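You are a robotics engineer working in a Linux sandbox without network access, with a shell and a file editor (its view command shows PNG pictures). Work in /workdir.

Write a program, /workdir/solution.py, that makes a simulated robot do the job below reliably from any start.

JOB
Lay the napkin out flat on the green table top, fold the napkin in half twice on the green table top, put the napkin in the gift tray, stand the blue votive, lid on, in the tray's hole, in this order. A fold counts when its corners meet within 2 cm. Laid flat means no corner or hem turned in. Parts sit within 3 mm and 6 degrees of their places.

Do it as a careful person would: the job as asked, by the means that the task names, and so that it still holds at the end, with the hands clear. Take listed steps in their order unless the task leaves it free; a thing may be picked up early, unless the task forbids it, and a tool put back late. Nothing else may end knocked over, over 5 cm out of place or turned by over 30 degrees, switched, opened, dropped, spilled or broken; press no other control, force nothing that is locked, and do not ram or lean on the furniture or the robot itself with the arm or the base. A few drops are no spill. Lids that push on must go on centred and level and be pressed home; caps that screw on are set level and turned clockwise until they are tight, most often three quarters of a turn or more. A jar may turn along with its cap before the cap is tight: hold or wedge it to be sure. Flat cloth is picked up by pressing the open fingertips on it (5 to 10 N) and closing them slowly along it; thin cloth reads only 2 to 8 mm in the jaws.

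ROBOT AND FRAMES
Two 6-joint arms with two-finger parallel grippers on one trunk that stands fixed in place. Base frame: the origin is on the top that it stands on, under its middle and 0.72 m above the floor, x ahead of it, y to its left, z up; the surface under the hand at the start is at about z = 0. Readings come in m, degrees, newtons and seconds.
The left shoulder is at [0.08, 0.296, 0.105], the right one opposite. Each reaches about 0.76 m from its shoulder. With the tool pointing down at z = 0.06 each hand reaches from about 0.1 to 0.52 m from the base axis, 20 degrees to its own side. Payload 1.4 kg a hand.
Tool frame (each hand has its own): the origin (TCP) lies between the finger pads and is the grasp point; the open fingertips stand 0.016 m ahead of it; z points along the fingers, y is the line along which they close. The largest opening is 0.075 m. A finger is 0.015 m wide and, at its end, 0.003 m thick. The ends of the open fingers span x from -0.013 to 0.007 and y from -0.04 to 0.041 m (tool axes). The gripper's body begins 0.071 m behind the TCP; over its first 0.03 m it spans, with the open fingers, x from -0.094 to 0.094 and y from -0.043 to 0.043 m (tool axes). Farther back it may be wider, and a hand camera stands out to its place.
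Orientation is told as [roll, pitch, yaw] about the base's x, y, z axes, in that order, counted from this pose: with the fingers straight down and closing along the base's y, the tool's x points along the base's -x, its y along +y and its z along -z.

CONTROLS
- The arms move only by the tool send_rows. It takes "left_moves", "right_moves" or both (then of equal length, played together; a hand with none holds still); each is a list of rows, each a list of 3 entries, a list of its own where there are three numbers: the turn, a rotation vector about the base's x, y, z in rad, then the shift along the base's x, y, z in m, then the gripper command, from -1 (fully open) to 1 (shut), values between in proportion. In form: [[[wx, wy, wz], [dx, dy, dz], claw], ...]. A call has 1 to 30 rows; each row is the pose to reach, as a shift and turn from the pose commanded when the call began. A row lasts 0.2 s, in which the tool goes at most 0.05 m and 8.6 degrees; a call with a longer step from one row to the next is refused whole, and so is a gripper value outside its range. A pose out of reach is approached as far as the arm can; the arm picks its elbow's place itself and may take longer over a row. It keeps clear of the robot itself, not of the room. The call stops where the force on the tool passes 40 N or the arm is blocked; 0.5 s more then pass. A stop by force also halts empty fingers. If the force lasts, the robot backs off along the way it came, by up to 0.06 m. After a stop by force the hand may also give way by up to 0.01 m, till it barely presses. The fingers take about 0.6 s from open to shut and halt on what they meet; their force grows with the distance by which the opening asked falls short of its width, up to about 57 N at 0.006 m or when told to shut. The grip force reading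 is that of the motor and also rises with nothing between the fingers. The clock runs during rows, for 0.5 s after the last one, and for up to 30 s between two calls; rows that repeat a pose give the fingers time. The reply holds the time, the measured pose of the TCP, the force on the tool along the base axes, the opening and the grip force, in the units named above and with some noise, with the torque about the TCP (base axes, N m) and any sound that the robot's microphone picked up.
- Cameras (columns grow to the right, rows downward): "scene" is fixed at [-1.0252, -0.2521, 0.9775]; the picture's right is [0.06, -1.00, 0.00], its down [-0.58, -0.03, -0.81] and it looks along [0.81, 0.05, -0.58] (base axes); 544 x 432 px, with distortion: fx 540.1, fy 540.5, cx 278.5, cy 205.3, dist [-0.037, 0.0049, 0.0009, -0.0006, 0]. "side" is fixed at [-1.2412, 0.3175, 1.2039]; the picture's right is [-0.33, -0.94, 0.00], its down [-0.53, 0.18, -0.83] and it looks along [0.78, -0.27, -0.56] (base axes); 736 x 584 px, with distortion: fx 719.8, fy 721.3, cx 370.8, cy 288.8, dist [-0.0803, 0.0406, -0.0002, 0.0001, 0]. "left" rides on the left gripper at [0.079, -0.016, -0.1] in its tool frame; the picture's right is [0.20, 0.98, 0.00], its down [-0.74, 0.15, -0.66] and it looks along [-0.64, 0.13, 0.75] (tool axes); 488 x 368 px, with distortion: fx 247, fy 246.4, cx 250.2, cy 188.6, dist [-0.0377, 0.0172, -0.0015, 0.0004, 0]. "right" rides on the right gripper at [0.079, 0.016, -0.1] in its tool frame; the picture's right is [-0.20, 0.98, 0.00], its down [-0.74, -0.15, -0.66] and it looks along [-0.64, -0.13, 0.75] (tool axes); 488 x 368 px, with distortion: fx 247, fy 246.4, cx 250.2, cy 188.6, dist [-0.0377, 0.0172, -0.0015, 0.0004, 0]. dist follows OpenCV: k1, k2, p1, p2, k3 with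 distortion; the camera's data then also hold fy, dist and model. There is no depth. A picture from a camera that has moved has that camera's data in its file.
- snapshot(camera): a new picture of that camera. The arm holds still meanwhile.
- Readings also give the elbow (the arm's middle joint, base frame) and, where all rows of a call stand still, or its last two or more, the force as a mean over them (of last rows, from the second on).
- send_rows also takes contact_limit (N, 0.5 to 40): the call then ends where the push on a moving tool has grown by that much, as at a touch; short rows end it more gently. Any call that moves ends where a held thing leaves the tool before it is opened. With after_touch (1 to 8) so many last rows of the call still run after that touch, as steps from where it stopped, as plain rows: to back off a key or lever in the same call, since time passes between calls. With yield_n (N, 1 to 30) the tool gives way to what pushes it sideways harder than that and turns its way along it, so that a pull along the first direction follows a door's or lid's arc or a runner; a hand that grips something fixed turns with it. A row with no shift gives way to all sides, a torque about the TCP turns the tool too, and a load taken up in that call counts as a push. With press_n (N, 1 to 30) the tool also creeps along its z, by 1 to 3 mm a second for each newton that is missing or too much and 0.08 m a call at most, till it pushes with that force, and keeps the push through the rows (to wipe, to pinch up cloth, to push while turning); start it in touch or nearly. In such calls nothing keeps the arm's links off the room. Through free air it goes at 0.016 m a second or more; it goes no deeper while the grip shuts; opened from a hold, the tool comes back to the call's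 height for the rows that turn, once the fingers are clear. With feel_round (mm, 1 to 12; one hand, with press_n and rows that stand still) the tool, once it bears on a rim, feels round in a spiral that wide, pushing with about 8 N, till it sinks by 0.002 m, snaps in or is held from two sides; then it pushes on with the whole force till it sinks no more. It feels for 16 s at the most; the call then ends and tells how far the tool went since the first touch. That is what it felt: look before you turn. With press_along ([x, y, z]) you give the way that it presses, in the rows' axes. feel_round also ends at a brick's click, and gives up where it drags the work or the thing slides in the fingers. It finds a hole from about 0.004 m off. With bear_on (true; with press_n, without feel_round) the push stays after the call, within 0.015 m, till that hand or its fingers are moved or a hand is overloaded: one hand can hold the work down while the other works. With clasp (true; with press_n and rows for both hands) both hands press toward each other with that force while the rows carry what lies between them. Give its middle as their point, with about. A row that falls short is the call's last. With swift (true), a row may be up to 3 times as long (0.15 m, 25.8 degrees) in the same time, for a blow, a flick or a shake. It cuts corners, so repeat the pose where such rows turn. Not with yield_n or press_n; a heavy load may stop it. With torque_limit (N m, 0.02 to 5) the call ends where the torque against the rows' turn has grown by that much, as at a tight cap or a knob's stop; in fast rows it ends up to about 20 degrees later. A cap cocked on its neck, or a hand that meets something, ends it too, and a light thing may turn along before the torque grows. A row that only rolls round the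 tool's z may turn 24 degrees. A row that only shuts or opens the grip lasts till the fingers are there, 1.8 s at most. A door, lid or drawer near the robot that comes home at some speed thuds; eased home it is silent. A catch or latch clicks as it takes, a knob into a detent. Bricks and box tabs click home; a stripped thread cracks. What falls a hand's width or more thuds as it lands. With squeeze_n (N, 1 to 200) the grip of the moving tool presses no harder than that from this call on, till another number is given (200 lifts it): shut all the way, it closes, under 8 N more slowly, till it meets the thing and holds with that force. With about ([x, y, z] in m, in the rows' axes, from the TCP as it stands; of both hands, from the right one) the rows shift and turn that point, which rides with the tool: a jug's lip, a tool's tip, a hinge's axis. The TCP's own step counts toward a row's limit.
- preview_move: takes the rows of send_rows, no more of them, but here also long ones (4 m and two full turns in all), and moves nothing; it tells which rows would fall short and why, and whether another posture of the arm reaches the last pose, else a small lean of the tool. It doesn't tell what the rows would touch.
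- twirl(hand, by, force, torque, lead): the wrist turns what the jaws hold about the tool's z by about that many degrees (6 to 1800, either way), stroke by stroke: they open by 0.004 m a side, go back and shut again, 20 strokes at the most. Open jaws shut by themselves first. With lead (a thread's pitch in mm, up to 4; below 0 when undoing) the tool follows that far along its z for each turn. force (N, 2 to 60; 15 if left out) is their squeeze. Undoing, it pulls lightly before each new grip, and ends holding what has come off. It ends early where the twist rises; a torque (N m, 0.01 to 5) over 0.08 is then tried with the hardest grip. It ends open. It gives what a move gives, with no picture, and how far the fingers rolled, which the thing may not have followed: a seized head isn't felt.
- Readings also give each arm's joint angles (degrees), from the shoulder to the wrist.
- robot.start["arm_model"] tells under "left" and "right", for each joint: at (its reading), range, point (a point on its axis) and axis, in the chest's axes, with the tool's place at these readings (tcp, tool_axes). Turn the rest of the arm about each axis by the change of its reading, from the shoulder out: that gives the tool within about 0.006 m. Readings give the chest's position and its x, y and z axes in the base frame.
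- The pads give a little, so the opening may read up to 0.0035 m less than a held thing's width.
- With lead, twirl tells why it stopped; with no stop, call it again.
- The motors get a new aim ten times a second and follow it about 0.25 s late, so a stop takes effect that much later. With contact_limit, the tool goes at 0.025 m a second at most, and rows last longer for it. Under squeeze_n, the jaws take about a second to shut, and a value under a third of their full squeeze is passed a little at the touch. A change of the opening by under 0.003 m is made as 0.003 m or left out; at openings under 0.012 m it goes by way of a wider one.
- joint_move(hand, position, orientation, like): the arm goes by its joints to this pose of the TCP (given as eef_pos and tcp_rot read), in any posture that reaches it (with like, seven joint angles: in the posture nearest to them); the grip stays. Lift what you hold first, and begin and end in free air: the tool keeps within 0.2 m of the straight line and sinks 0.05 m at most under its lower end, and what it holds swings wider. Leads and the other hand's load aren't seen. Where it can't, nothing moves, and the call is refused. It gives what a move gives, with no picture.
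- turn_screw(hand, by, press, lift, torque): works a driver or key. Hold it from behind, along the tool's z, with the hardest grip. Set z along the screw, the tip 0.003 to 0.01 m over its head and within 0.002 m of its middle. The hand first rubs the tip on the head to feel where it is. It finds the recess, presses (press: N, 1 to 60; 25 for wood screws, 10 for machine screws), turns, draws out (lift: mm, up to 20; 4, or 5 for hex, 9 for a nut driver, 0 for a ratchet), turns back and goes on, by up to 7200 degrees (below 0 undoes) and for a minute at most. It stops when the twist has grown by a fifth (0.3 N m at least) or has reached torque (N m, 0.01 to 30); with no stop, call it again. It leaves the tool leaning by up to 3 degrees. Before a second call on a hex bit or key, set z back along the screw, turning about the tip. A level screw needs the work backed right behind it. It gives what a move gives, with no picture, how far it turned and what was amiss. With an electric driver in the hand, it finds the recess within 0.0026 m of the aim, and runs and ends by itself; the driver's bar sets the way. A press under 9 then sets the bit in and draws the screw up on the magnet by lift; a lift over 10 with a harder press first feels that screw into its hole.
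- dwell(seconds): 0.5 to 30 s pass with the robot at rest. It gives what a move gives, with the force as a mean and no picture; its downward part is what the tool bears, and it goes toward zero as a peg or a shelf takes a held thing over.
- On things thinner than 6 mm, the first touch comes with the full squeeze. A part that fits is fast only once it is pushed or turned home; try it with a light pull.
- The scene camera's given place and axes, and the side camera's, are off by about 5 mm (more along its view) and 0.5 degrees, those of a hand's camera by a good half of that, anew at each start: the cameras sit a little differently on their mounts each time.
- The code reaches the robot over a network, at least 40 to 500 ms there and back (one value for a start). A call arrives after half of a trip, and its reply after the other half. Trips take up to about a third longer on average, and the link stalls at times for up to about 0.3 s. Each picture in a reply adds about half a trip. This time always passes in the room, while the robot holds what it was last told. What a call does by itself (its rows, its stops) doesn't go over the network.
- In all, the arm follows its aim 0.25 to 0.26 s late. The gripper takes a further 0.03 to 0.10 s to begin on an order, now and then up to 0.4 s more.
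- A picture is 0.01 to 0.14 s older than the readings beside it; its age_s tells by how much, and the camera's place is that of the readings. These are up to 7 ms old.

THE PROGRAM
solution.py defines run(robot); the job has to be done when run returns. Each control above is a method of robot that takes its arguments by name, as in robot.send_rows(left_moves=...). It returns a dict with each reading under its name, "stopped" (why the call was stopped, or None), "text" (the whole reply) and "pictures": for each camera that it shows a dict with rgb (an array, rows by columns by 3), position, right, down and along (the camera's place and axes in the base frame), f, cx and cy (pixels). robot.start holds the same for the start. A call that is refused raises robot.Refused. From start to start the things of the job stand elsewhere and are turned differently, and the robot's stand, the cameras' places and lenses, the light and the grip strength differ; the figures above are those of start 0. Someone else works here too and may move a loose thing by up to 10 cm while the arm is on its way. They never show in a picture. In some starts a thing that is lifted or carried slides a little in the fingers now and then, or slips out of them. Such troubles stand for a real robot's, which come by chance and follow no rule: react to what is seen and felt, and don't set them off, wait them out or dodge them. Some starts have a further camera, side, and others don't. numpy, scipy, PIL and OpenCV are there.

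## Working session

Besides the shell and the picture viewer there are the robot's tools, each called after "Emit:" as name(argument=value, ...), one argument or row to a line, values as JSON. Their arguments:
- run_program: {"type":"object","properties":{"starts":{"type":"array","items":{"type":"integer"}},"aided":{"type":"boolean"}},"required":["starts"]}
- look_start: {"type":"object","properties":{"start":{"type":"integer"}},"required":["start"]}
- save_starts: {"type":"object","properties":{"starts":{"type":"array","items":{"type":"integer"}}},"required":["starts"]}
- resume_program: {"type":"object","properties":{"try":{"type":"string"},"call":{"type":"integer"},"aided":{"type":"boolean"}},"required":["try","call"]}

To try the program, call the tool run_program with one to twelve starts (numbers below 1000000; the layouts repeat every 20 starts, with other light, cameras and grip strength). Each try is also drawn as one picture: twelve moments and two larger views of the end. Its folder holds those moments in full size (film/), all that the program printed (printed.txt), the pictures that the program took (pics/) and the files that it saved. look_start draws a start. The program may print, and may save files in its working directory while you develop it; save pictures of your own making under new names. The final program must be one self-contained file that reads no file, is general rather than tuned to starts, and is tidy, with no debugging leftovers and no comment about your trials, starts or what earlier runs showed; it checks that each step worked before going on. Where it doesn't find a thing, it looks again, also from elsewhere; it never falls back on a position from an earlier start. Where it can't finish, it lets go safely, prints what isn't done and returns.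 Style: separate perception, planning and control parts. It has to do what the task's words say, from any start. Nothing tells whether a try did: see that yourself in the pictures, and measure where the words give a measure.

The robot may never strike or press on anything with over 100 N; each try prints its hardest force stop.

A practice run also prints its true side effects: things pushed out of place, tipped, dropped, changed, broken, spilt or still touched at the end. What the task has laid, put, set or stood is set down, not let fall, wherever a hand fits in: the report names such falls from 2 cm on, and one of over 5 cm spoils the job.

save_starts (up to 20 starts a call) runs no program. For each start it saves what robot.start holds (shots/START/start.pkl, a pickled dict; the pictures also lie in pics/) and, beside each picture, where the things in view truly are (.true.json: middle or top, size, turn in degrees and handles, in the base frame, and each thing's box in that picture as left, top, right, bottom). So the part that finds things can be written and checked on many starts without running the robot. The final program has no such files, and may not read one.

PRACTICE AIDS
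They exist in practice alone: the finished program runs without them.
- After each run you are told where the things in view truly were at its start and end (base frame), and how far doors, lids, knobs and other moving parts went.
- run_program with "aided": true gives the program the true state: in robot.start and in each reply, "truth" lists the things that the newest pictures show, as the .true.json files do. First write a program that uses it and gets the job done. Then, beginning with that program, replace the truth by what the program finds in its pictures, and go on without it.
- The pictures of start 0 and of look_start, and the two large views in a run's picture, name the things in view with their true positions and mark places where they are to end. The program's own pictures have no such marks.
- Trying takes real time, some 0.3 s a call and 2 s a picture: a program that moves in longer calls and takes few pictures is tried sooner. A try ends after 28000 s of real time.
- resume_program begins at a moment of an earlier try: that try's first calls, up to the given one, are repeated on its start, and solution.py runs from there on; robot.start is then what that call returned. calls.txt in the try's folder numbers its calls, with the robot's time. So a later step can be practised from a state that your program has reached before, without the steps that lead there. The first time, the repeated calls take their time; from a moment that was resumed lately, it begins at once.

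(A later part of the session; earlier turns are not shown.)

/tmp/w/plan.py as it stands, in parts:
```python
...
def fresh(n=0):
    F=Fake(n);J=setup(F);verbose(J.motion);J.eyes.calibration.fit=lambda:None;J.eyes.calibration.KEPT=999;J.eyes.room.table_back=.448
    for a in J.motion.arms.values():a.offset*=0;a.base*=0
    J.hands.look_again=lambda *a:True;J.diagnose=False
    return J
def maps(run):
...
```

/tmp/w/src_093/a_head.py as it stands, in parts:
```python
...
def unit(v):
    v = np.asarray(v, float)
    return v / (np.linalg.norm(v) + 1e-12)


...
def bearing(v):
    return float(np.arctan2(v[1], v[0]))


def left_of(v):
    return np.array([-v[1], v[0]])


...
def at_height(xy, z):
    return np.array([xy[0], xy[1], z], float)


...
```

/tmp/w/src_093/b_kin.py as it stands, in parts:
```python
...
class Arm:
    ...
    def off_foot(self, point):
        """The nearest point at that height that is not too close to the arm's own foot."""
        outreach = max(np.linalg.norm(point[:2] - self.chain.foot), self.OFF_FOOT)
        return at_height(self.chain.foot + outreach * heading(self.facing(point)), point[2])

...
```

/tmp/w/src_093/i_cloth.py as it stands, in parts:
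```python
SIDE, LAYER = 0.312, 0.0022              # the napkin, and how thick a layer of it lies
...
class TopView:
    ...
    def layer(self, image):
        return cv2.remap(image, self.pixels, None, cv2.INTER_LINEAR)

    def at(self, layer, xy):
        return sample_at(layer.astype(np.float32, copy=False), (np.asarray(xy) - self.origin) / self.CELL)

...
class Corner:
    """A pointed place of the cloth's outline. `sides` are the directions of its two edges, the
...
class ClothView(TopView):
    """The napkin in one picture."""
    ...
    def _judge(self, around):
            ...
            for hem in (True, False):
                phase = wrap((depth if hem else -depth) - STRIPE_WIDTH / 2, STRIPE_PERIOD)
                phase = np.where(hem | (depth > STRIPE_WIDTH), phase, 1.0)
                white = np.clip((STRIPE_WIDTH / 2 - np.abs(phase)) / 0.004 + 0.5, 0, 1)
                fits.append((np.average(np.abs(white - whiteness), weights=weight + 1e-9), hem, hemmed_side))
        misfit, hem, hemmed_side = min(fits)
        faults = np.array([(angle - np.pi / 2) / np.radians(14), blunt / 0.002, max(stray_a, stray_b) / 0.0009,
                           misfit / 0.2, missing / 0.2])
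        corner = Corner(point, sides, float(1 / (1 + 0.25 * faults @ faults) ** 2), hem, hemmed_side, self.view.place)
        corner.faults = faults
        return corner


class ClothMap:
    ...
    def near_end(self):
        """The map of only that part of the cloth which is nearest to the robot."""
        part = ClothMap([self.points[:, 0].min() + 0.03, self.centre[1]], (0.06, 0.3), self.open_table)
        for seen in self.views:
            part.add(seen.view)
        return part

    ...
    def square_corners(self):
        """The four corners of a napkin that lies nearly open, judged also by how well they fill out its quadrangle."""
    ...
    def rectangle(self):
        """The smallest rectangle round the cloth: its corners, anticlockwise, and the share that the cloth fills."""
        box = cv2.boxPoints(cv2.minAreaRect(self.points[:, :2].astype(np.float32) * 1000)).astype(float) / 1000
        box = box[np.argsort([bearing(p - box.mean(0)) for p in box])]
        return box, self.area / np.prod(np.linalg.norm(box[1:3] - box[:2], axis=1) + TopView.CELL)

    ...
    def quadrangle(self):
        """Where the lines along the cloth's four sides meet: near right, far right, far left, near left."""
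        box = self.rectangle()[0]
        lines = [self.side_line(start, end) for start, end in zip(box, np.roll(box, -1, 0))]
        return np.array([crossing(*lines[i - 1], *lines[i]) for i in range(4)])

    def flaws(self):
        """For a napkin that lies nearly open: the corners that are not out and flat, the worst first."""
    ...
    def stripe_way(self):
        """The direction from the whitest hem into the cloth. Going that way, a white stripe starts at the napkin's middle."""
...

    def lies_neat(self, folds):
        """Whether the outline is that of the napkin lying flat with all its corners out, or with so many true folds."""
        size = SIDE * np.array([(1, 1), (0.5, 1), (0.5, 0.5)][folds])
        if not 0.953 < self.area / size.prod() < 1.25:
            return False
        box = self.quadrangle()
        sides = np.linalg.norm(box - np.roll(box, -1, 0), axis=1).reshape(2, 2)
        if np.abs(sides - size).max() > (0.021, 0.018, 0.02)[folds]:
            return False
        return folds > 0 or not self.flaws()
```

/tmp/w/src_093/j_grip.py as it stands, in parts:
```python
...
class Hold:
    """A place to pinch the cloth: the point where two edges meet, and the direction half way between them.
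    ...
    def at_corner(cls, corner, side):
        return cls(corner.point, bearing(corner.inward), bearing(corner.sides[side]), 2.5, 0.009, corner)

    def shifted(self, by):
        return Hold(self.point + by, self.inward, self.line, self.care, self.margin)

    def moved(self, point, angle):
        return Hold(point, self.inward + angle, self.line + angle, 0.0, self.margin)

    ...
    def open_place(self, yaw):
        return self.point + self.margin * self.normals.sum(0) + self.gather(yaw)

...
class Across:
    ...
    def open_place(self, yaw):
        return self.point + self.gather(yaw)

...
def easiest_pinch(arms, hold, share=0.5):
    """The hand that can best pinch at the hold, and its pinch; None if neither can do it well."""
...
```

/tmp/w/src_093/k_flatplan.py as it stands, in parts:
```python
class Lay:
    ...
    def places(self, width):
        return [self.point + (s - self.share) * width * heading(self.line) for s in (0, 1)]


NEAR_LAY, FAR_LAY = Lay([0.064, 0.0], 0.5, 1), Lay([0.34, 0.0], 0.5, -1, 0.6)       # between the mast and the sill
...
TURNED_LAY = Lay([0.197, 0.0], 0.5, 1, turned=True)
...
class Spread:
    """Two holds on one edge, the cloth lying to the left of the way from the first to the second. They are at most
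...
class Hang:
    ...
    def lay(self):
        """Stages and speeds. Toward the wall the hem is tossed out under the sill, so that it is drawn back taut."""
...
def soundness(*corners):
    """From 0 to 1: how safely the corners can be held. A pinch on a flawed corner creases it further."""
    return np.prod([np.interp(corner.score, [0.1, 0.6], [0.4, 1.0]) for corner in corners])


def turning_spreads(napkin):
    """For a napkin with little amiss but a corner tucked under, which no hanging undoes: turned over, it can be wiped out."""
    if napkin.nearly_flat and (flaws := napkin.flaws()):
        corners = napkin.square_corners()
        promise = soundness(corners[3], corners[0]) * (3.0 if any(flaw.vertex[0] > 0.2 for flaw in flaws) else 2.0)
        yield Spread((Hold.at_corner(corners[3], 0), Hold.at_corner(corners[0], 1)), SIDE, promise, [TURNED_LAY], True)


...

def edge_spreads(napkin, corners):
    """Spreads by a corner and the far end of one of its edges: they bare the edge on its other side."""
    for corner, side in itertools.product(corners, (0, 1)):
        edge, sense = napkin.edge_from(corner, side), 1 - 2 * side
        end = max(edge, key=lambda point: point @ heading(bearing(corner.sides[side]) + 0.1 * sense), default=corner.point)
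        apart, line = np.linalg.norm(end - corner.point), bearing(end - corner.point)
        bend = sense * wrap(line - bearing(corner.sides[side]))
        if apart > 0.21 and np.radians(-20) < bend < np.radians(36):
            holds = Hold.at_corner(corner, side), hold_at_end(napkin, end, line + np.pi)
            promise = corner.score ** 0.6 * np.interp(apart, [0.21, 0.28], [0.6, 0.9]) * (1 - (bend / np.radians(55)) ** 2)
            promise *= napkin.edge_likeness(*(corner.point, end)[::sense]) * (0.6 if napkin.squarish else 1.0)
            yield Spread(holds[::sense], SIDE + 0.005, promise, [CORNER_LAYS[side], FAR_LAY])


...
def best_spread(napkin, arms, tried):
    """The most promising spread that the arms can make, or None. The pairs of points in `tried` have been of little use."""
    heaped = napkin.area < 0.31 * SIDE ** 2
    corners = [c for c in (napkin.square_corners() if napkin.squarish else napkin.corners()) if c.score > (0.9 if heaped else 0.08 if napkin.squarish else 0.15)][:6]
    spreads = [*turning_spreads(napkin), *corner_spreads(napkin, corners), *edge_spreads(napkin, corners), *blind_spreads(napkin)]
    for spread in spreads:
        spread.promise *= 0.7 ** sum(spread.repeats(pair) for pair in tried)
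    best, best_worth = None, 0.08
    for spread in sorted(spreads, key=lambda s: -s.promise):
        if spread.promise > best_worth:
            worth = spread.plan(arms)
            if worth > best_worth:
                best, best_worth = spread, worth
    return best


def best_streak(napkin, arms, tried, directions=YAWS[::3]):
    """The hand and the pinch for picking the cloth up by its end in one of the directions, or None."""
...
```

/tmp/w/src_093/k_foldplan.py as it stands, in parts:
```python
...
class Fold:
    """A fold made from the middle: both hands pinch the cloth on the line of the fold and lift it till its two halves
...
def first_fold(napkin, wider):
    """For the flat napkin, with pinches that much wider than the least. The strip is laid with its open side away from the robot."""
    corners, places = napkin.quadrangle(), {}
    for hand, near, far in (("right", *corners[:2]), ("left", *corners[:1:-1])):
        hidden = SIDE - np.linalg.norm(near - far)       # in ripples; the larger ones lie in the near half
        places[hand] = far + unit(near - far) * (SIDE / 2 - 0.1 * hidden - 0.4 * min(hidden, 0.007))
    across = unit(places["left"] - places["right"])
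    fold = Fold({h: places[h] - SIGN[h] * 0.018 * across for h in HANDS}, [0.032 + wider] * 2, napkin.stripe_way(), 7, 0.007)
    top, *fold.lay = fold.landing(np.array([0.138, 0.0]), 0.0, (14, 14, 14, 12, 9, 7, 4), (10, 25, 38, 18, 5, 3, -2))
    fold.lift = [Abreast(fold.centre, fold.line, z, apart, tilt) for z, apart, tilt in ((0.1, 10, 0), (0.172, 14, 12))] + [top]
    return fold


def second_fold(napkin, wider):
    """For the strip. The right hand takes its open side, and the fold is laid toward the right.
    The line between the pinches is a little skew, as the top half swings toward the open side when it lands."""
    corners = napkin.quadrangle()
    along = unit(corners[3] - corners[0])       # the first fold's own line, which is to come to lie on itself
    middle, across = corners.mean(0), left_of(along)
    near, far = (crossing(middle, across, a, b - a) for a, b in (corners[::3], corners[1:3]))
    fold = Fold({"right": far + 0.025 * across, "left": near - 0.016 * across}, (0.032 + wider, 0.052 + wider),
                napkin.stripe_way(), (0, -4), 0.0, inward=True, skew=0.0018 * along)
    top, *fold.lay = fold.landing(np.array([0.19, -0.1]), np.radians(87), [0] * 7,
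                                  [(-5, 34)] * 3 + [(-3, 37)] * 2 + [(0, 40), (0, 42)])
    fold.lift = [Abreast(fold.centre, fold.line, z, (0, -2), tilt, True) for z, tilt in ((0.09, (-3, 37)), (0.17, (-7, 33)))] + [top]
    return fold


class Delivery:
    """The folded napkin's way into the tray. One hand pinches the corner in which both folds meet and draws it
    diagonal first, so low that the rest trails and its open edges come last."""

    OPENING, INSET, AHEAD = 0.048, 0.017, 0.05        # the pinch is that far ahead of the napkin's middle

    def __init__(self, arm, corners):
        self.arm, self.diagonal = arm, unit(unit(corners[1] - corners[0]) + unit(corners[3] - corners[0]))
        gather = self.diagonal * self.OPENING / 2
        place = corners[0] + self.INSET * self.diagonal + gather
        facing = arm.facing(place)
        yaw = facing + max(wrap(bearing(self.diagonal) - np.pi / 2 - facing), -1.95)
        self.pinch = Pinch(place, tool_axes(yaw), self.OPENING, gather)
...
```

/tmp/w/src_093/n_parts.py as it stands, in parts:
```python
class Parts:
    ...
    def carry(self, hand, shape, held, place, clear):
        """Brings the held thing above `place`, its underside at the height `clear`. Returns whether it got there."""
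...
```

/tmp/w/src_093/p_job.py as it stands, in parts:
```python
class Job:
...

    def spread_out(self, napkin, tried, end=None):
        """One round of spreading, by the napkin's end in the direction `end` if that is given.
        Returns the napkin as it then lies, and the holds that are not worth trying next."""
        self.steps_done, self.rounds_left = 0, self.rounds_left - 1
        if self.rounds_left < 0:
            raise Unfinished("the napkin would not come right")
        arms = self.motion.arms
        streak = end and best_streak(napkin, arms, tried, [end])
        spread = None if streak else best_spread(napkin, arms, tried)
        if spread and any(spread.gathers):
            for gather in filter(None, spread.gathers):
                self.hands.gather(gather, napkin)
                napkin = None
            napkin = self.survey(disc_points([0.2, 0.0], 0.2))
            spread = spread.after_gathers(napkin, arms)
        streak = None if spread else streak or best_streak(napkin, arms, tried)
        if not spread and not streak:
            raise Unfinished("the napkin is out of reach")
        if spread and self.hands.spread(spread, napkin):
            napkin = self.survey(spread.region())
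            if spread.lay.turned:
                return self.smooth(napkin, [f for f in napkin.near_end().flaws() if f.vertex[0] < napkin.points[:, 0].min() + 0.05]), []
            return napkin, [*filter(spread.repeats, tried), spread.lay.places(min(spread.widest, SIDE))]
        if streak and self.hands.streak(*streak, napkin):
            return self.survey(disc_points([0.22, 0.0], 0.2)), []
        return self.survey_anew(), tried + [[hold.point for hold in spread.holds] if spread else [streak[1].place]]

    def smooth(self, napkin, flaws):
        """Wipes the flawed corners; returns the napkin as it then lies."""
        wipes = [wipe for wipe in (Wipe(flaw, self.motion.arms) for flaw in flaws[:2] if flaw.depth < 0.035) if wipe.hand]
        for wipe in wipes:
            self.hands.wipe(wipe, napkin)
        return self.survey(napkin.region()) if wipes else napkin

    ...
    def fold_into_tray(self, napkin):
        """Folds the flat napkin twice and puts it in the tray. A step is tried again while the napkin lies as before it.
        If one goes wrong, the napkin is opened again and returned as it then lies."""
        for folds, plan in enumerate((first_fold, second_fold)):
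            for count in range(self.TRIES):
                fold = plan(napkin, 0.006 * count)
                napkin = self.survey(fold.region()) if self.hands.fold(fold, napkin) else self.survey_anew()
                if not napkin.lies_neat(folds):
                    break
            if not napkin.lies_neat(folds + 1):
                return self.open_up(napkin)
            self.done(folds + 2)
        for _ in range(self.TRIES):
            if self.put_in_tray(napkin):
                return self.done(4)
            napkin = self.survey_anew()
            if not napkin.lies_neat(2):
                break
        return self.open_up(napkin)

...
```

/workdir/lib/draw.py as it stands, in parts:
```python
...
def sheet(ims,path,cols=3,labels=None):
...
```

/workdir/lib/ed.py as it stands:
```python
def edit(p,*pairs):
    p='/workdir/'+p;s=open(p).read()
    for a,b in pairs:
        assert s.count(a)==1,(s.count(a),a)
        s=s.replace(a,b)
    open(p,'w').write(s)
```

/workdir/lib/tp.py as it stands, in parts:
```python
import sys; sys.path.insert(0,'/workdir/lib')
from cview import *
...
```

```bash
cd /workdir; cp -r src /tmp/w/src_094pre; cat > /tmp/w/e1.py <<'EOF'
import sys;sys.path.insert(0,'/workdir/lib')
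from ed import edit
edit('src/k_flatplan.py',
('''def turning_spreads(napkin):
    """For a napkin with little amiss but a corner tucked under, which no hanging undoes: turned over, it can be wiped out."""
    if napkin.nearly_flat and (flaws := napkin.flaws()):
        corners = napkin.square_corners()
        promise = soundness(corners[3], corners[0]) * (3.0 if any(flaw.vertex[0] > 0.2 for flaw in flaws) else 2.0)
        yield Spread((Hold.at_corner(corners[3], 0), Hold.at_corner(corners[0], 1)), SIDE, promise, [TURNED_LAY], True)
''','''def edge_spread(first, second, lay):
    """The spread by the two corners at the ends of an edge."""
    return Spread((Hold.at_corner(first, 0), Hold.at_corner(second, 1)), SIDE, soundness(first, second), [lay], True)


def turning_spreads(napkin, tried):
    """For an open napkin that has been laid by its near edge and has its far end tucked under, which no hanging undoes.
    Turned over, that end can be wiped out and taken."""
    if napkin.squarish:
        spread = edge_spread(*napkin.square_corners()[::-3], TURNED_LAY)
        if any(map(spread.repeats, tried)):
            spread.promise *= 3.2
            yield spread
'''),
('*turning_spreads(napkin), ','*turning_spreads(napkin, tried), '),
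('def edge_spreads(napkin, corners):','def side_spreads(napkin, corners):'),
('*edge_spreads(napkin, corners)','*side_spreads(napkin, corners)'),
)
edit('src/k_foldplan.py',
('''    fold = Fold({h: places[h] - SIGN[h] * 0.018 * across for h in HANDS}, [0.032 + wider] * 2, napkin.stripe_way(), 7, 0.007)
''','''    stripes = napkin.stripe_way()
    fold = Fold({h: places[h] - SIGN[h] * 0.018 * across for h in HANDS}, [0.032 + wider] * 2, stripes, 7, 0.007,
                skew=(0.0012 if abs(stripes @ across) < 0.5 else 0.0) * left_of(across))
'''),
('''    fold = Fold({"right": far + 0.025 * across, "left": near - 0.016 * across}, (0.032 + wider, 0.052 + wider),
                napkin.stripe_way(), (0, -4), 0.0, inward=True, skew=0.0018 * along)
''','''    stripes = napkin.stripe_way()
    fold = Fold({"right": far + 0.025 * across, "left": near - 0.016 * across}, (0.032 + wider, 0.052 + wider),
                stripes, (0, -4), 0.0, inward=True, skew=(0.0018 if abs(stripes @ across) < 0.5 else 0.001) * along)
'''),
('0.048, 0.017, 0.05 ','0.048, 0.017, 0.068 '))
edit('src/i_cloth.py',
('''        corner = Corner(point, sides, float(1 / (1 + 0.25 * faults @ faults) ** 2), hem, hemmed_side, self.view.place)
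        corner.faults = faults
        return corner

''','''        return Corner(point, sides, float(1 / (1 + 0.25 * faults @ faults) ** 2), hem, hemmed_side, self.view.place)


class OpenCorner:
    """A corner of the folded napkin in which hems meet, as one picture shows it. `sides` lead from there along its edges.
    `top` is the corner of the top layer, told by its stripes; lower layers reach `beyond` that along each side."""

    STEPS = np.arange(-0.015, 0.095, 0.001)

    def __init__(self, seen, vertex, sides, stripe_way):
        order = slice(None, None, 1 if abs(sides[0] @ stripe_way) < 0.5 else -1)
        along, across = sides[order]
        red = seen.at(seen.red, vertex + self.STEPS[:, None, None] * along + self.STEPS[:, None] * across)
        cloth = red > 0.135
        white = np.clip((0.85 * np.percentile(red[cloth], 70) - red) / 0.36, 0, 1) * cloth
        rim = np.array([self._rim(mask) for mask in (cloth, cloth.T)])
        top = self._top(white, rim, white_hem=across @ stripe_way > 0)
        self.top = vertex + (self.STEPS[0] + 0.001 * top) @ sides[order]
        self.beyond, self.sides = 0.001 * (top - rim)[order], sides

    @staticmethod
    def _rim(cloth):
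        """The row in which the cloth begins, close to the corner."""
        side = np.median(np.argmax(cloth[30:45], axis=1)).astype(int)
        return np.percentile(np.argmax(cloth[:, side + 3:side + 22], axis=0), 25)

    @staticmethod
    def _top(white, rim, white_hem):
        """Row and column of the top layer's corner. Its first stripes are found, and then followed to their ends."""
        rows, band = np.arange(len(white)), np.arange(-9, 10)
        shape = np.where(np.abs(band) < 5, 1 / 9, -1 / 10)
        middles = np.array([5, 44]) if white_hem else np.array([34])

        def contrast(column, slope):
            columns = column + slope * (rows[:, None, None] - rim[0]) + middles[:, None] + band
            values = ndimage.map_coordinates(white, np.broadcast_arrays(rows[:, None, None], columns), order=1, mode="nearest")
            return (values @ shape).mean(1)

        inner = (rows > rim[0] + 14) & (rows < rim[0] + 48)
        column, slope = max(itertools.product(rim[1] + np.arange(-4, 27), np.linspace(-0.12, 0.12, 9)), key=lambda line: contrast(*line)[inner].mean())
        run = contrast(column, slope)
        gain = np.cumsum((run - 0.55 * np.median(run[inner]))[:int(rim[0]) + 35][::-1])[::-1]
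        return np.array([np.argmax(gain), column])

'''),
('''    def lies_neat(self, folds):''','''    def open_corner(self, index, stripe_way):
        """That corner of the folded napkin's quadrangle, in the picture that shows it most nearly from above."""
        box = self.quadrangle()
        vertex, sides = box[index], np.array([unit(box[(index + step) % 4] - box[index]) for step in (1, -1)])
        patch = vertex + np.array(list(itertools.product((-0.01, 0.045), repeat=2))) @ sides
        view = min(self.views, key=lambda v: np.linalg.norm(v.view.place[:2] - vertex) / v.view.place[2] - 4 * v.at(v.seen, patch).mean()).view
        height = 0.0028 * min(SIDE ** 2 / self.area, 4)
        return OpenCorner(ClothView(view, vertex + 0.04 * sides.sum(0), 0.09, self.open_table, height), vertex, sides, stripe_way)

    def lies_neat(self, folds):'''))
edit('src/p_job.py',
('''    def spread_out(self, napkin, tried, end=None):
        """One round of spreading, by the napkin's end in the direction `end` if that is given.
        Returns the napkin as it then lies, and the holds that are not worth trying next."""
''','''    def spread_out(self, napkin, tried, spread=None, streak=None):
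        """One round of spreading, with the given spread or streak if the arms can make it.
        Returns the napkin as it then lies, and the holds that are not worth trying next."""
'''),
('''        streak = end and best_streak(napkin, arms, tried, [end])
        spread = None if streak else best_spread(napkin, arms, tried)
''','''        if not streak and not (spread and spread.plan(arms) > 0.1):
            spread = best_spread(napkin, arms, tried)
'''),
('''                return self.smooth(napkin, [f for f in napkin.near_end().flaws() if f.vertex[0] < napkin.points[:, 0].min() + 0.05]), []
''','''                return self.lay_back(napkin, tried)
'''),
('''    def smooth(self, napkin, flaws):''','''    def lay_back(self, napkin, tried):
        """Spreads a napkin that has been turned over by the end that has come to lie near."""
        napkin = self.smooth(napkin, [f for f in napkin.near_end().flaws() if f.vertex[0] < napkin.points[:, 0].min() + 0.05])
        corners = napkin.near_end().square_corners()[::-3]
        if min(corner.score for corner in corners) < 0.08 or np.linalg.norm(corners[0].point - corners[1].point) < 0.24:
            return napkin, []
        return self.spread_out(napkin, tried, edge_spread(*corners, NEAR_LAY))

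    def smooth(self, napkin, flaws):'''),
('''        for folds, plan in enumerate((first_fold, second_fold)):
''','''        stripes = napkin.stripe_way()
        for folds, plan in enumerate((first_fold, second_fold)):
'''),
('''            if not napkin.lies_neat(folds + 1):
                return self.open_up(napkin)
''','''            if not self.corners_meet(napkin, folds + 1, stripes):
                return self.open_up(napkin, stripes)
'''),
('''        return self.open_up(napkin)

    def open_up(self, napkin):
        """Takes a badly folded napkin by the corners of its top layer, which the folds leave on its far side, to the left."""
        if napkin.area < 0.36 * SIDE ** 2:
            return self.spread_out(napkin, [], end=np.pi / 4)[0]
        return self.spread_out(napkin, [napkin.quadrangle()[::3]] * 3)[0]
''','''        return self.open_up(napkin, stripes)

    def corners_meet(self, napkin, folds, stripes):
        return napkin.lies_neat(folds)

    def open_up(self, napkin, stripes):
        """Takes a badly folded napkin by the corners of its top layer, which the folds leave on its far side, to the left."""
        if napkin.area > 0.66 * SIDE ** 2 or napkin.rectangle()[1] < 0.75:
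            return napkin
        right, left = (Corner(c.top, c.sides, 1.0) for c in (napkin.open_corner(index, stripes) for index in (1, 2)))
        if napkin.area > 0.4 * SIDE ** 2:
            return self.spread_out(napkin, [], spread=edge_spread(right, left, FAR_LAY))[0]
        return self.spread_out(napkin, [], streak=easiest_pinch(self.motion.arms, Hold(left.point, bearing(left.inward), bearing(left.inward))))[0]
'''))
EOF
python3 /tmp/w/e1.py; cat lib/ed.py; cat lib/dev.py | head -70; cat /tmp/w/plan7.py | head -40
```

```text
def edit(p,*pairs):
    p='/workdir/'+p;s=open(p).read()
    for a,b in pairs:
        assert s.count(a)==1,(s.count(a),a)
        s=s.replace(a,b)
    open(p,'w').write(s)
import pickle, glob, numpy as np, builtins, time, copy
for f in sorted(glob.glob('/workdir/src/[a-y]_*.py')): exec(compile(open(f).read(),f,'exec'))
np.set_printoptions(precision=3,suppress=True,linewidth=170)
S0=pickle.load(open('/workdir/shots/0/start.pkl','rb'));MODEL=S0['arm_model']
R=np.radians
def log(*a,**k):
    with open('log.txt','a') as f: builtins.print(*a,file=f,**k)
def slim(r): return {k:v for k,v in r.items() if k not in('pictures','text','arm_model','truth')}
class DevEyes(Eyes):
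    """saves every prepared view"""
    def __init__(s,m,start): s.shots=[];s.tag='start';s.truth=start.get('truth');super().__init__(m,start)
    def picture(s,c):
        r=s.motion.robot.snapshot(camera=c);s.truth=r.get('truth');return s._prepare(c,r['pictures'][c])
    def _prepare(s,c,p):
        v=super()._prepare(c,p)
        rec=dict(cam=c,tag=s.tag,pic=p,truth=s.truth,state=slim(s.motion.reply),place=v.place,axes=v.axes,free=np.packbits(v.free),tint=v.colours.tint)
        with open('shots.pkl','ab') as f: pickle.dump(rec,f)
        v.index=len(s.shots);s.shots.append(1);return v
    def nap(s):
        for t in s.truth or []:
            if t['name']=='napkin':return t
def load_shots(run):
    out=[]
    with open(f'/workdir/runs/{run}/shots.pkl','rb') as f:
        while True:
            try: out.append(pickle.load(f))
            except EOFError: break
    return out[0] if isinstance(out[0],list) else out
def view_of(s):
    v=View(s['pic'])
    if 'place' in s:
        v.place,v.axes=s['place'],s['axes'];v.free=np.unpackbits(s['free'])[:v.free.size].reshape(v.free.shape)>0
    v.colours=Colours(v,s.get('tint'));return v
def truth_of(s,name='napkin'):
    for t in s['truth'] or []:
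        if t['name']==name and 'centre' in t:return t
def say(m,h,tag=''):
    L=m.reply;log(tag,h,L['clock'],'aim',m.aim(h)[0],'tip',m.tip(h)[0],'F',L[h+'_force'],'open',L[h+'_opening'],L[h+'_gripper_force'],(L['stopped'] or '')[:70])
import sys;sys.path.insert(0,'/tmp/w')
from plan import *
open('log.txt','w')
MS=dict(maps('083_start127'))
J=fresh();J.survey=lambda r:MS['s2'];J.spread_out(MS['s2'],[])
J=fresh();Z=dict(maps('092_start130'));J.survey=lambda r:Z['s1'];J.spread_out(dict(maps('083_start130'))['s5'],[])
print([(mm(f.vertex),mm(f.depth)) for f in Z['s1'].near_end().flaws()],mm(Z['s1'].near_end().quadrangle()))
MS=list(maps('087_start143'))
for t,M in MS:
    if M.area<.3*SIDE**2 and t!='s0':break
print(t,mm(M.quadrangle()))
J=fresh();m=J.motion;tray=Pose(np.array([.21,-.67,0]),turn(UP*np.pi/2));d=Delivery(m.arms[Rr],M.quadrangle());J.hands.park(L)
for mv in d.approach(tray)+d.entry(tray):print(mm(mv.point),mv.axes is not None and round(np.degrees(yaw_of(mv.axes))))
wrapm(m,'go',lambda r,*a,**k:log('   at',mm(m.tip(Rr)[0]),np.degrees(m.joints(Rr)).round(),r))
print(J.hands.deliver(Rr,d,None,tray,lambda:tray),J.clock())
for t,M in MS:
    if .45<M.area/SIDE**2<.56 and M.rectangle()[1]>.9:f=second_fold(M,0);print(t,{h:(mm(p.place),p.beside,p.stripes) for h,p in f.pinches.items()})
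print(''.join(l for l in open('log.txt') if 'down' not in l))
```

```bash
cd /workdir; cat /tmp/w/plan.py; cat > /tmp/w/plan8.py <<'EOF'
import sys;sys.path.insert(0,'/tmp/w')
from plan import *
import time
open('log.txt','w')
MS=dict(maps('093_start166'));print({k:round(v.area/SIDE**2,2) for k,v in MS.items()})
flat=[M for M in MS.values() if M.area>.9*SIDE**2][-1];way=flat.stripe_way()
print('skew',{h:(mm(p.place),p.beside) for h,p in first_fold(flat,0).pinches.items()})
for k,M in MS.items():
    if M.area<.6*SIDE**2 and M.rectangle()[1]>.8 and k not in('s0','s1'):
        J=fresh();J.survey=lambda r:flat;t=time.time();log('--',k);J.open_up(M,way);print(k,time.time()-t)
MS=dict(maps('093_start167'));print({k:round(v.area/SIDE**2,2) for k,v in MS.items()})
ks=list(MS);seq=iter([MS[k] for k in ks[4:]])
J=fresh();J.survey=lambda r:next(seq);log('-- Z');J.spread_out(MS[ks[3]],[NEAR_LAY.places(SIDE)])
print(''.join(l for l in open('log.txt') if 'down' not in l))
EOF
python3 /tmp/w/plan8.py 2>&1 | cut -c1-200 | tail -40
```

```text
"""plans on saved surveys, played on the kinematic fake"""
import sys;sys.path.insert(0,'/workdir/lib')
import os;os.chdir('/tmp/w')
from x import *
from fake import *
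from cview import FE
def fresh(n=0):
    F=Fake(n);J=setup(F);verbose(J.motion);J.eyes.calibration.fit=lambda:None;J.eyes.calibration.KEPT=999;J.eyes.room.table_back=.448
    for a in J.motion.arms.values():a.offset*=0;a.base*=0
    J.hands.look_again=lambda *a:True;J.diagnose=False
    return J
def maps(run):
    S=load_shots(run);tags=[]
    for s in S:
        if s['tag'] not in tags and s['tag'][:1]=='s' and s['tag'][1:].isdigit():tags.append(s['tag'])
    for t in tags:
        M=ClothMap([.2,0],.4,FE.open_table)
        for s in S:
            if s['tag']==t and s['cam']!='scene':M.add(view_of(s))
        yield t,M
if __name__=='__main__':
    open('log.txt','w')
    for run in sys.argv[1:]:
        for t,M in maps(run):
            J=fresh();t0=time.time();sp=best_spread(M,J.motion.arms,[]);log('==',run,t,'area %.2f'%(M.area/SIDE**2),'plan %.1fs'%(time.time()-t0))
            if sp:J.hands.spread(sp,M)
            else:log('none')
    print(''.join(l for l in open('log.txt') if 'OK' not in l))
{'s0': np.float64(0.24), 's1': np.float64(0.41), 's2': np.float64(0.99), 's3': np.float64(0.53), 's4': np.float64(0.27)}
skew {'left': ([210, 131], array([-0.001,  0.   ])), 'right': ([207, -142], array([ 0.001, -0.   ]))}
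s3 1.8978676795959473
s4 0.8502109050750732
{'s0': np.float64(0.26), 's1': np.float64(0.61), 's2': np.float64(0.95), 's3': np.float64(0.95), 's4': np.float64(0.68), 's5': np.float64(0.68), 's6': np.float64(1.01), 's7': np.float64(0.54), 's8': n
-- s3
SPREAD CC promise 1.00 whole 1 trail -1 cost 3.13 [[288, -149], [285, 158]] askew [0, 0]
   pinch l t9 #4 [277, 130] lean -16 yaw 0 tip [284, 120, 8] 0.0015 tilt -0.0 OK
   pinch r t9 #4 [279, -121] lean -16 yaw 0 tip [286, -111, 8] 0.0015 tilt -0.0 OK
   stretch True [0, 246, 0] [-1.3, 0.4, -1.0] [-1.3, 0.4, -1.5]
-- s4
STREAK left
   pinch l t10 #5 [238, 13] lean 0 yaw -60 tip [230, 8, 6] 0.0015 tilt -0.0 OK
 streak done True t18 #7
-- Z
SPREAD CC promise 2.24 whole 1 trail 2 cost 0.23 [[65, 158], [45, -159]] askew [0, 0]
   pinch l t9 #4 [72, 129] lean 8 yaw -10 tip [67, 121, 7] 0.0015 tilt -0.0 OK
   pinch r t9 #4 [57, -132] lean 0 yaw 0 tip [58, -122, 6] 0.0015 tilt -0.0 OK
   stretch True [-1, 248, 0] [-1.3, 0.4, -1.0] [-1.3, 0.4, -1.5]
FLAWS [([84, -125], 12)]
WIPE right [118, -94] 32 lean 0 t39 #14
SPREAD pC promise 0.66 whole 0 trail 1 cost 0.82 [[118, 188], [83, -122]] askew [-15, 0]
   pinch l t49 #18 [118, 152] lean 8 yaw -21 tip [109, 145, 7] 0.0015 tilt -0.0 OK
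   pinch r t49 #18 [99, -97] lean 0 yaw -15 tip [102, -88, 6] 0.0015 tilt 0.0 OK
   stretch True [-11, 243, 0] [-1.3, 0.4, -1.0] [-1.3, 0.4, -1.5]
```

```bash
cd /workdir; cat > /tmp/w/plan9.py <<'EOF'
import sys;sys.path.insert(0,'/tmp/w')
from plan import *
from sv import sheet
ims=[];lab=[]
for run in ('093_start160','093_start163','093_start165','093_start167','093_start168','092_start130'):
  for t,M in maps(run):
    box,fill=M.rectangle()
    if .55<M.area/SIDE**2<.72 and fill>.8 and M.points[:,0].max()<.33:
        N=M.near_end();cs=N.square_corners()[::-3]
        print(run,t,'%.2f'%(M.area/SIDE**2),[(mm(c.point),round(c.score,2)) for c in cs],mm(N.quadrangle()[::-3]),[(mm(c.point),round(c.score,2)) for c in N.corners() if c.point[0]<.14])
        v=M.views;im=np.zeros(v[0].red.shape+(3,),np.uint8)
        for w,side in zip(v[:2],(1,-1)):
            k=w.seen&(side*w.points[...,1]>=0);im[k]=w.layer(w.view.rgb)[k]
        im=np.ascontiguousarray(im.transpose(1,0,2)[::-1,::-1])
        for c in cs:
            q=(c.point-v[0].origin)*1000;cv2.circle(im,(int(im.shape[1]-q[1]),int(im.shape[0]-q[0])),4,(0,0,255),1)
        ims.append(im[250:600,170:630]);lab.append(run[-3:]+t)
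sheet(ims,'/workdir/view/a.png',4,lab)
EOF
python3 /tmp/w/plan9.py 2>&1 | cut -c1-220 | tail -40
```

```text
093_start160 s7 0.64 [([101, 144], 0.58), ([93, -150], 0.49)] [[96, 144], [104, -148]] [([101, 144], 0.58), ([93, -151], 0.32), ([95, 110], 0.01)]
093_start163 s9 0.66 [([95, 110], np.float64(0.4)), ([94, -195], 0.3)] [[88, 111], [95, -194]] [([94, 111], 0.3)]
093_start163 s10 0.67 [([94, 114], 0.61), ([95, -194], 0.3)] [[93, 113], [97, -195]] [([94, 114], 0.61)]
093_start165 s7 0.64 [([121, 190], 0.99), ([102, -120], np.float64(0.51))] [[121, 189], [102, -125]] [([121, 190], 0.99), ([100, -121], 0.36)]
093_start167 s4 0.68 [([93, 188], 0.92), ([97, -121], np.float64(0.16))] [[95, 186], [84, -125]] [([93, 188], 0.92)]
093_start167 s5 0.68 [([93, 186], 0.93), ([83, -122], 0.61)] [[93, 188], [86, -126]] [([93, 186], 0.93), ([83, -122], 0.61), ([83, -136], 0.32), ([91, 152], 0.01)]
093_start168 s11 0.64 [([133, 218], 0.74), ([86, -96], 0.86)] [[128, 200], [90, -96]] [([86, -96], 0.86), ([133, 218], 0.74), ([102, 63], 0.04)]
```

View /workdir/view/a.png

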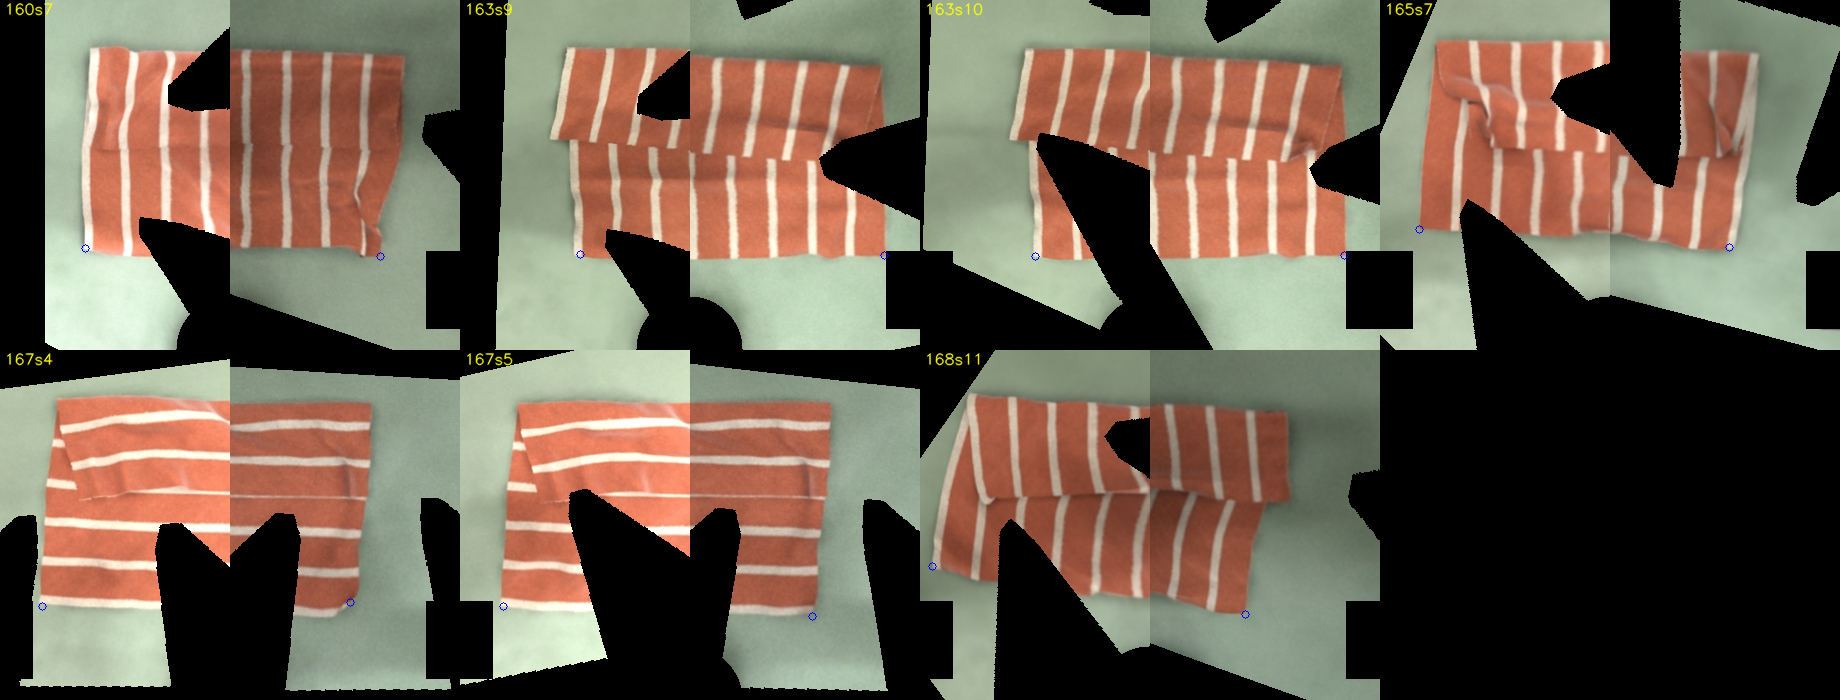

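```bash
cd /workdir; grep -n "OFF_FOOT\|def off_foot" -A0 src/*.py; grep -n "def off_foot" -A6 src/b_kin.py; cat > /tmp/w/e1.py <<'EOF'
import sys;sys.path.insert(0,'/workdir/lib')
from ed import edit
edit('src/j_grip.py',
('''    def moved(self, point, angle):''','''    def clear_of(self, arm):
        """This hold, or one deeper in the cloth if it is too close to the arm's foot."""
        place = at_height(self.open_place(self.line + np.pi / 2), 0.0)
        by = (arm.off_foot(place) - place)[:2]
        return self.shifted(by) if np.linalg.norm(by) > 0.003 else self

    def moved(self, point, angle):'''))
edit('src/k_flatplan.py',
('''def edge_spread(first, second, lay):
    """The spread by the two corners at the ends of an edge."""
    return Spread((Hold.at_corner(first, 0), Hold.at_corner(second, 1)), SIDE, soundness(first, second), [lay], True)
''','''def edge_spread(corners, lay, arms):
    """The spread by the two corners at the ends of an edge."""
    holds = [Hold.at_corner(corner, side).clear_of(arms[lay.hands[side]]) for side, corner in enumerate(corners)]
    return Spread(holds, SIDE, soundness(*corners), [lay], True)
'''),
('def turning_spreads(napkin, tried):','def turning_spreads(napkin, arms, tried):'),
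('edge_spread(*napkin.square_corners()[::-3], TURNED_LAY)','edge_spread(napkin.square_corners()[::-3], TURNED_LAY, arms)'),
('*turning_spreads(napkin, tried), ','*turning_spreads(napkin, arms, tried), '))
edit('src/p_job.py',
('''        if not streak and not (spread and spread.plan(arms) > 0.1):
            spread = best_spread(napkin, arms, tried)
''','''        if spread and spread.plan(arms) < 0.1:
            spread, tried = None, []
        spread = spread or not streak and best_spread(napkin, arms, tried)
'''),
('edge_spread(*corners, NEAR_LAY)','edge_spread(corners, NEAR_LAY, self.motion.arms)'),
('''        right, left = (Corner(c.top, c.sides, 1.0) for c in (napkin.open_corner(index, stripes) for index in (1, 2)))
        if napkin.area > 0.4 * SIDE ** 2:
            return self.spread_out(napkin, [], spread=edge_spread(right, left, FAR_LAY))[0]
        return self.spread_out(napkin, [], streak=easiest_pinch(self.motion.arms, Hold(left.point, bearing(left.inward), bearing(left.inward))))[0]
''','''        arms, corners = self.motion.arms, [Corner(c.top, c.sides, 1.0) for c in (napkin.open_corner(index, stripes) for index in (1, 2))]
        if napkin.area > 0.4 * SIDE ** 2:
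            return self.spread_out(napkin, [], spread=edge_spread(corners, FAR_LAY, arms))[0]
        inward = bearing(corners[1].inward)
        return self.spread_out(napkin, [], streak=easiest_pinch(arms, Hold(corners[1].point, inward, inward, margin=0.01)))[0]
'''))
EOF
python3 /tmp/w/e1.py; cat > /tmp/w/plan9.py <<'EOF'
import sys;sys.path.insert(0,'/tmp/w')
from plan import *
J=fresh();arms=J.motion.arms
for run in ('093_start160','093_start163','093_start165','093_start167','093_start168'):
  for t,M in maps(run):
    box,fill=M.rectangle()
    if .55<M.area/SIDE**2<.72 and fill>.8 and M.points[:,0].max()<.33:
        s=edge_spread(M.near_end().square_corners()[::-3],NEAR_LAY,arms);w=s.plan(arms)
        print(run,t,'near %.2f'%w,[mm(h.point) for h in s.holds],s.carry and round(s.carry.cost,1))
    elif M.squarish and not M.lies_neat(0):
        s=best_spread(M,arms,[NEAR_LAY.places(SIDE)]);print(run,t,'%.2f'%(M.area/SIDE**2),s.lay.turned,'%.2f'%s.promise,[mm(h.point) for h in s.holds],[round(c.score,2) for c in M.square_corners()])
EOF
python3 /tmp/w/plan9.py 2>&1 | cut -c1-220 | tail -40
```

```text
src/b_kin.py:92:    OWN_MARGIN, NEIGHBOUR_MARGIN, OFF_FOOT = 0.016, 0.012, 0.158
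--
src/b_kin.py:120:    def off_foot(self, point):
--
src/b_kin.py:122:        outreach = max(np.linalg.norm(point[:2] - self.chain.foot), self.OFF_FOOT)
--
src/j_grip.py:86:        for back, least in ((0.0, arm.OFF_FOOT - 0.005), (0.06, arm.OFF_FOOT + 0.005)):
120:    def off_foot(self, point):
121-        """The nearest point at that height that is not too close to the arm's own foot."""
122-        outreach = max(np.linalg.norm(point[:2] - self.chain.foot), self.OFF_FOOT)
123-        return at_height(self.chain.foot + outreach * heading(self.facing(point)), point[2])
124-
125-    def easy_axes(self, point, yaw):
126-        """Tool axes at that yaw, leant away from the foot as far as the wrist needs at that place."""
093_start160 s5 0.92 True 2.24 [[36, 149], [83, -163]] [0.87, 0.57, np.float64(0.25), 0.82]
093_start160 s6 0.91 True 2.24 [[32, 144], [82, -163]] [0.98, 0.36, np.float64(0.22), 0.87]
093_start160 s7 near 0.85 [[101, 144], [93, -150]] 0.4
093_start163 s3 0.74 True 0.97 [[73, 125], [64, -165]] [0.57, 0.74, np.float64(0.15), np.float64(0.14)]
093_start163 s4 0.79 True 0.92 [[65, 157], [65, -141]] [0.51, 0.54, np.float64(0.21), np.float64(0.15)]
093_start163 s5 0.78 False 1.31 [[66, -143], [375, -86]] [0.91, 0.52, 0.69, np.float64(0.45)]
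093_start163 s6 0.71 False 0.64 [[280, 159], [56, 93]] [np.float64(0.42), np.float64(0.26), 0.59, 0.57]
093_start163 s7 0.95 True 2.10 [[73, 159], [41, -141]] [np.float64(0.55), 0.97, np.float64(0.05), 0.73]
093_start163 s8 0.96 True 1.13 [[84, 156], [39, -140]] [np.float64(0.29), 0.96, 0.54, 0.43]
093_start163 s9 near 0.48 [[95, 110], [100, -178]] 0.6
093_start163 s10 near 0.63 [[94, 114], [100, -178]] 0.5
093_start163 s12 0.99 True 2.24 [[50, 145], [59, -162]] [0.82, np.float64(0.22), 0.61, 0.68]
093_start165 s3 0.79 False 1.39 [[383, 127], [79, 151]] [np.float64(0.12), 0.86, np.float64(0.49), 0.73]
093_start165 s4 0.75 False 0.78 [[68, -92], [371, -99]] [np.float64(0.16), 0.97, np.float64(0.3), 0.81]
093_start165 s5 0.94 True 1.98 [[93, 168], [66, -133]] [np.float64(0.5), np.float64(0.13), 0.97, 0.94]
093_start165 s6 0.94 True 1.99 [[89, 167], [64, -137]] [0.51, np.float64(0.52), 0.98, 0.96]
093_start165 s7 near 0.88 [[123, 187], [102, -120]] 0.5
093_start167 s2 0.95 True 2.24 [[64, 156], [44, -158]] [0.92, np.float64(0.2), 0.97, 0.82]
093_start167 s3 0.95 True 2.24 [[65, 158], [45, -159]] [0.86, np.float64(0.27), 0.94, 0.85]
093_start167 s4 near 0.46 [[97, 177], [97, -121]] 0.6
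093_start167 s5 near 0.99 [[96, 177], [83, -122]] 0.6
093_start168 s6 0.76 True 1.84 [[52, 131], [36, -161]] [0.7, 0.94, np.float64(0.03), 0.45]
093_start168 s7 0.90 True 2.15 [[89, 160], [60, -158]] [0.83, np.float64(0.06), 0.6, 0.57]
093_start168 s8 0.86 True 2.09 [[91, 159], [60, -145]] [0.73, np.float64(0.05), 0.6, 0.54]
093_start168 s9 0.92 True 1.35 [[32, 127], [64, -171]] [0.79, 0.94, np.float64(0.08), np.float64(0.27)]
093_start168 s10 0.92 True 1.43 [[26, 132], [68, -167]] [0.88, 0.8, 0.53, 0.3]
093_start168 s11 near 0.99 [[146, 200], [86, -96]] 0.4
```

```bash
cd /workdir; sed -n 1,25p src/i_things.py; grep -n "def holds_napkin" -A14 src/i_things.py; sed -n 1,107p src/f_colour.py | grep -n "class\|def\|self\.[a-z]* =" | head -30; cat /tmp/w/tray.py; python3 /tmp/w/tray.py
```

```text
def rings(profile):
    """Points of a round thing, from pairs of radius and height."""
    return np.array([at_height(r * heading(a), z) for r, z in profile for a in np.radians(np.arange(0, 360, 7.5))])


VOTIVE_RADIUS, VOTIVE_HEIGHT, LID_SEAT = 0.027, 0.054, 0.048      # the lid's underside stands at LID_SEAT
FIN_RADIUS, FIN_THICKNESS, FIN_MIDDLE = 0.012, 0.0076, 0.018
TRAY_SIZE, TRAY_FLOOR = np.array([0.29, 0.21, 0.028]), 0.005      # the tray's x points to the end with the hole
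HOLE_RADIUS, HOLE_MIDDLE = 0.028, np.array([0.1025, 0.0, 0.024])
BED_MIDDLE, BED_SIZE = np.array([-0.037, 0.0, TRAY_FLOOR]), np.array([0.202, 0.196])

VOTIVE = rings([(0.017, 0.0), (0.0225, 0.005), (VOTIVE_RADIUS, 0.019), (VOTIVE_RADIUS, VOTIVE_HEIGHT)])
LID = rings([(VOTIVE_RADIUS, 0.007), (VOTIVE_RADIUS, 0.011)])
SHUT_VOTIVE = np.vstack([VOTIVE, LID + UP * (LID_SEAT - 0.001)])
HOLE = rings([(HOLE_RADIUS, 0.0)])
TRAY = np.array(list(itertools.product((-0.5, 0.5), (-0.5, 0.5), (0.0, 1.0)))) * TRAY_SIZE


def outline_samples(pixels, step=3.0):
    """Places along the convex hull of the pixels: the two pixels that each lies between, and how far along."""
    hull = cv2.convexHull(pixels.astype(np.float32), returnPoints=False)[:, 0]
    after = np.roll(hull, -1)
    arc = np.r_[0, np.cumsum(np.linalg.norm(pixels[after] - pixels[hull], axis=1))]
    spots = np.linspace(0, arc[-1], int(np.clip(arc[-1] / step, 24, 400)), endpoint=False)
    piece = np.searchsorted(arc, spots, side="right") - 1
173:    def holds_napkin(self, tray):
174-        """Whether the napkin is seen in the tray's compartment, and nowhere else."""
175-        points = (self.napkin_points(0.013) - tray.place) @ tray.axes - BED_MIDDLE
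176-        return len(points) > 1500 and np.mean(np.abs(points[:, :2]) > BED_SIZE / 2 + 0.002) < 0.01
177-
178-    def hole(self, tray):
179-        """The middle of the hole's rim; None if it is not seen."""
180-        pose = fit_outline(self.view, self.darkness, self.CONTRAST, HOLE, Pose(tray.at(HOLE_MIDDLE)), 0.2 * self.SLIDING, (6, 4, 4))
181-        return pose if pose.fit > 0.7 else None
1:class Colours:
4:    def __init__(self, view, tint=None, leeway=0.11):
8:        self.light, self.brightest = smooth[..., 1], smooth.max(2)
10:        self.tint = self._table_tint(sample, tint, leeway)
11:        self.red, self.blue = np.moveaxis(chroma - self.tint, 2, 0)
13:        self.orange = (self.red > 0.5) & (self.blue > -0.45 * self.red)
14:        self.table = (cv2.GaussianBlur(self.off_table, (0, 0), 0.8) < 0.085) & (self.light > 25)
17:    def _table_tint(sample, expected, leeway):
33:def sample_at(image, pixels):
37:def largest_part(mask):
42:def half_way(profiles, steps):
49:def table_borders(view, colours):
80:def table_extent(view, colours):
93:def fingertip_pixel(colours, expected, pointing):
import sys,re;sys.path.insert(0,'/workdir/lib')
from cview import *
ims=[];lab=[]
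for n in (133,135,136,137):
    S=load_shots(f'083_start{n}');tags=[(i,s['tag'],s['cam']) for i,s in enumerate(S)]
    idx=[i for i,t,c in tags if t=='findt']
    last=max(i for i,t,c in tags if re.fullmatch(r's\d+',t))
    for i in range(last+1,last+5):
        s=S[i];im=np.ascontiguousarray(view_of(s).rgb[::-1,::-1]);T=truth_of(s);ims.append(im);lab.append(f"{n} {i} {s['tag']}")
        if T:print('  ',i,(1000*np.array(T['own_corners'])).round().astype(int).tolist())
sheet(ims,'/workdir/view/a.png',4,lab)
   53 [[321, -136, 5], [314, -133, 2], [307, -116, 1], [325, -140, 1]]
   54 [[309, -290, 3], [302, -286, 2], [295, -269, 1], [312, -294, 1]]
   55 [[276, -641, 15], [227, -639, 6], [274, -630, 6], [282, -655, 7]]
   56 [[276, -641, 15], [227, -639, 6], [274, -630, 6], [282, -655, 7]]
   43 [[326, -122, 5], [318, -131, 1], [294, -115, 1], [325, -158, 6]]
   44 [[312, -275, 4], [304, -284, 1], [281, -268, 1], [311, -311, 5]]
   45 [[276, -630, 13], [275, -646, 9], [262, -633, 7], [205, -638, 6]]
   46 [[276, -630, 13], [275, -646, 9], [262, -633, 7], [205, -638, 6]]
   64 [[306, -123, 18], [295, -110, 6], [286, -101, 1], [292, -120, 2]]
   65 [[314, -294, 11], [302, -278, 3], [295, -268, 1], [298, -287, 1]]
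   66 [[296, -668, 22], [293, -656, 12], [290, -641, 6], [260, -644, 6]]
   67 [[296, -668, 22], [293, -656, 12], [290, -641, 6], [260, -644, 6]]
   40 [[308, -114, 8], [297, -111, 5], [315, -126, 1], [310, -141, 31]]
   41 [[320, -284, 5], [310, -278, 4], [328, -297, 1], [327, -307, 22]]
   42 [[300, -647, 10], [291, -653, 6], [233, -627, 7], [302, -666, 11]]
   43 [[300, -647, 10], [291, -653, 6], [233, -627, 7], [302, -666, 11]]
```

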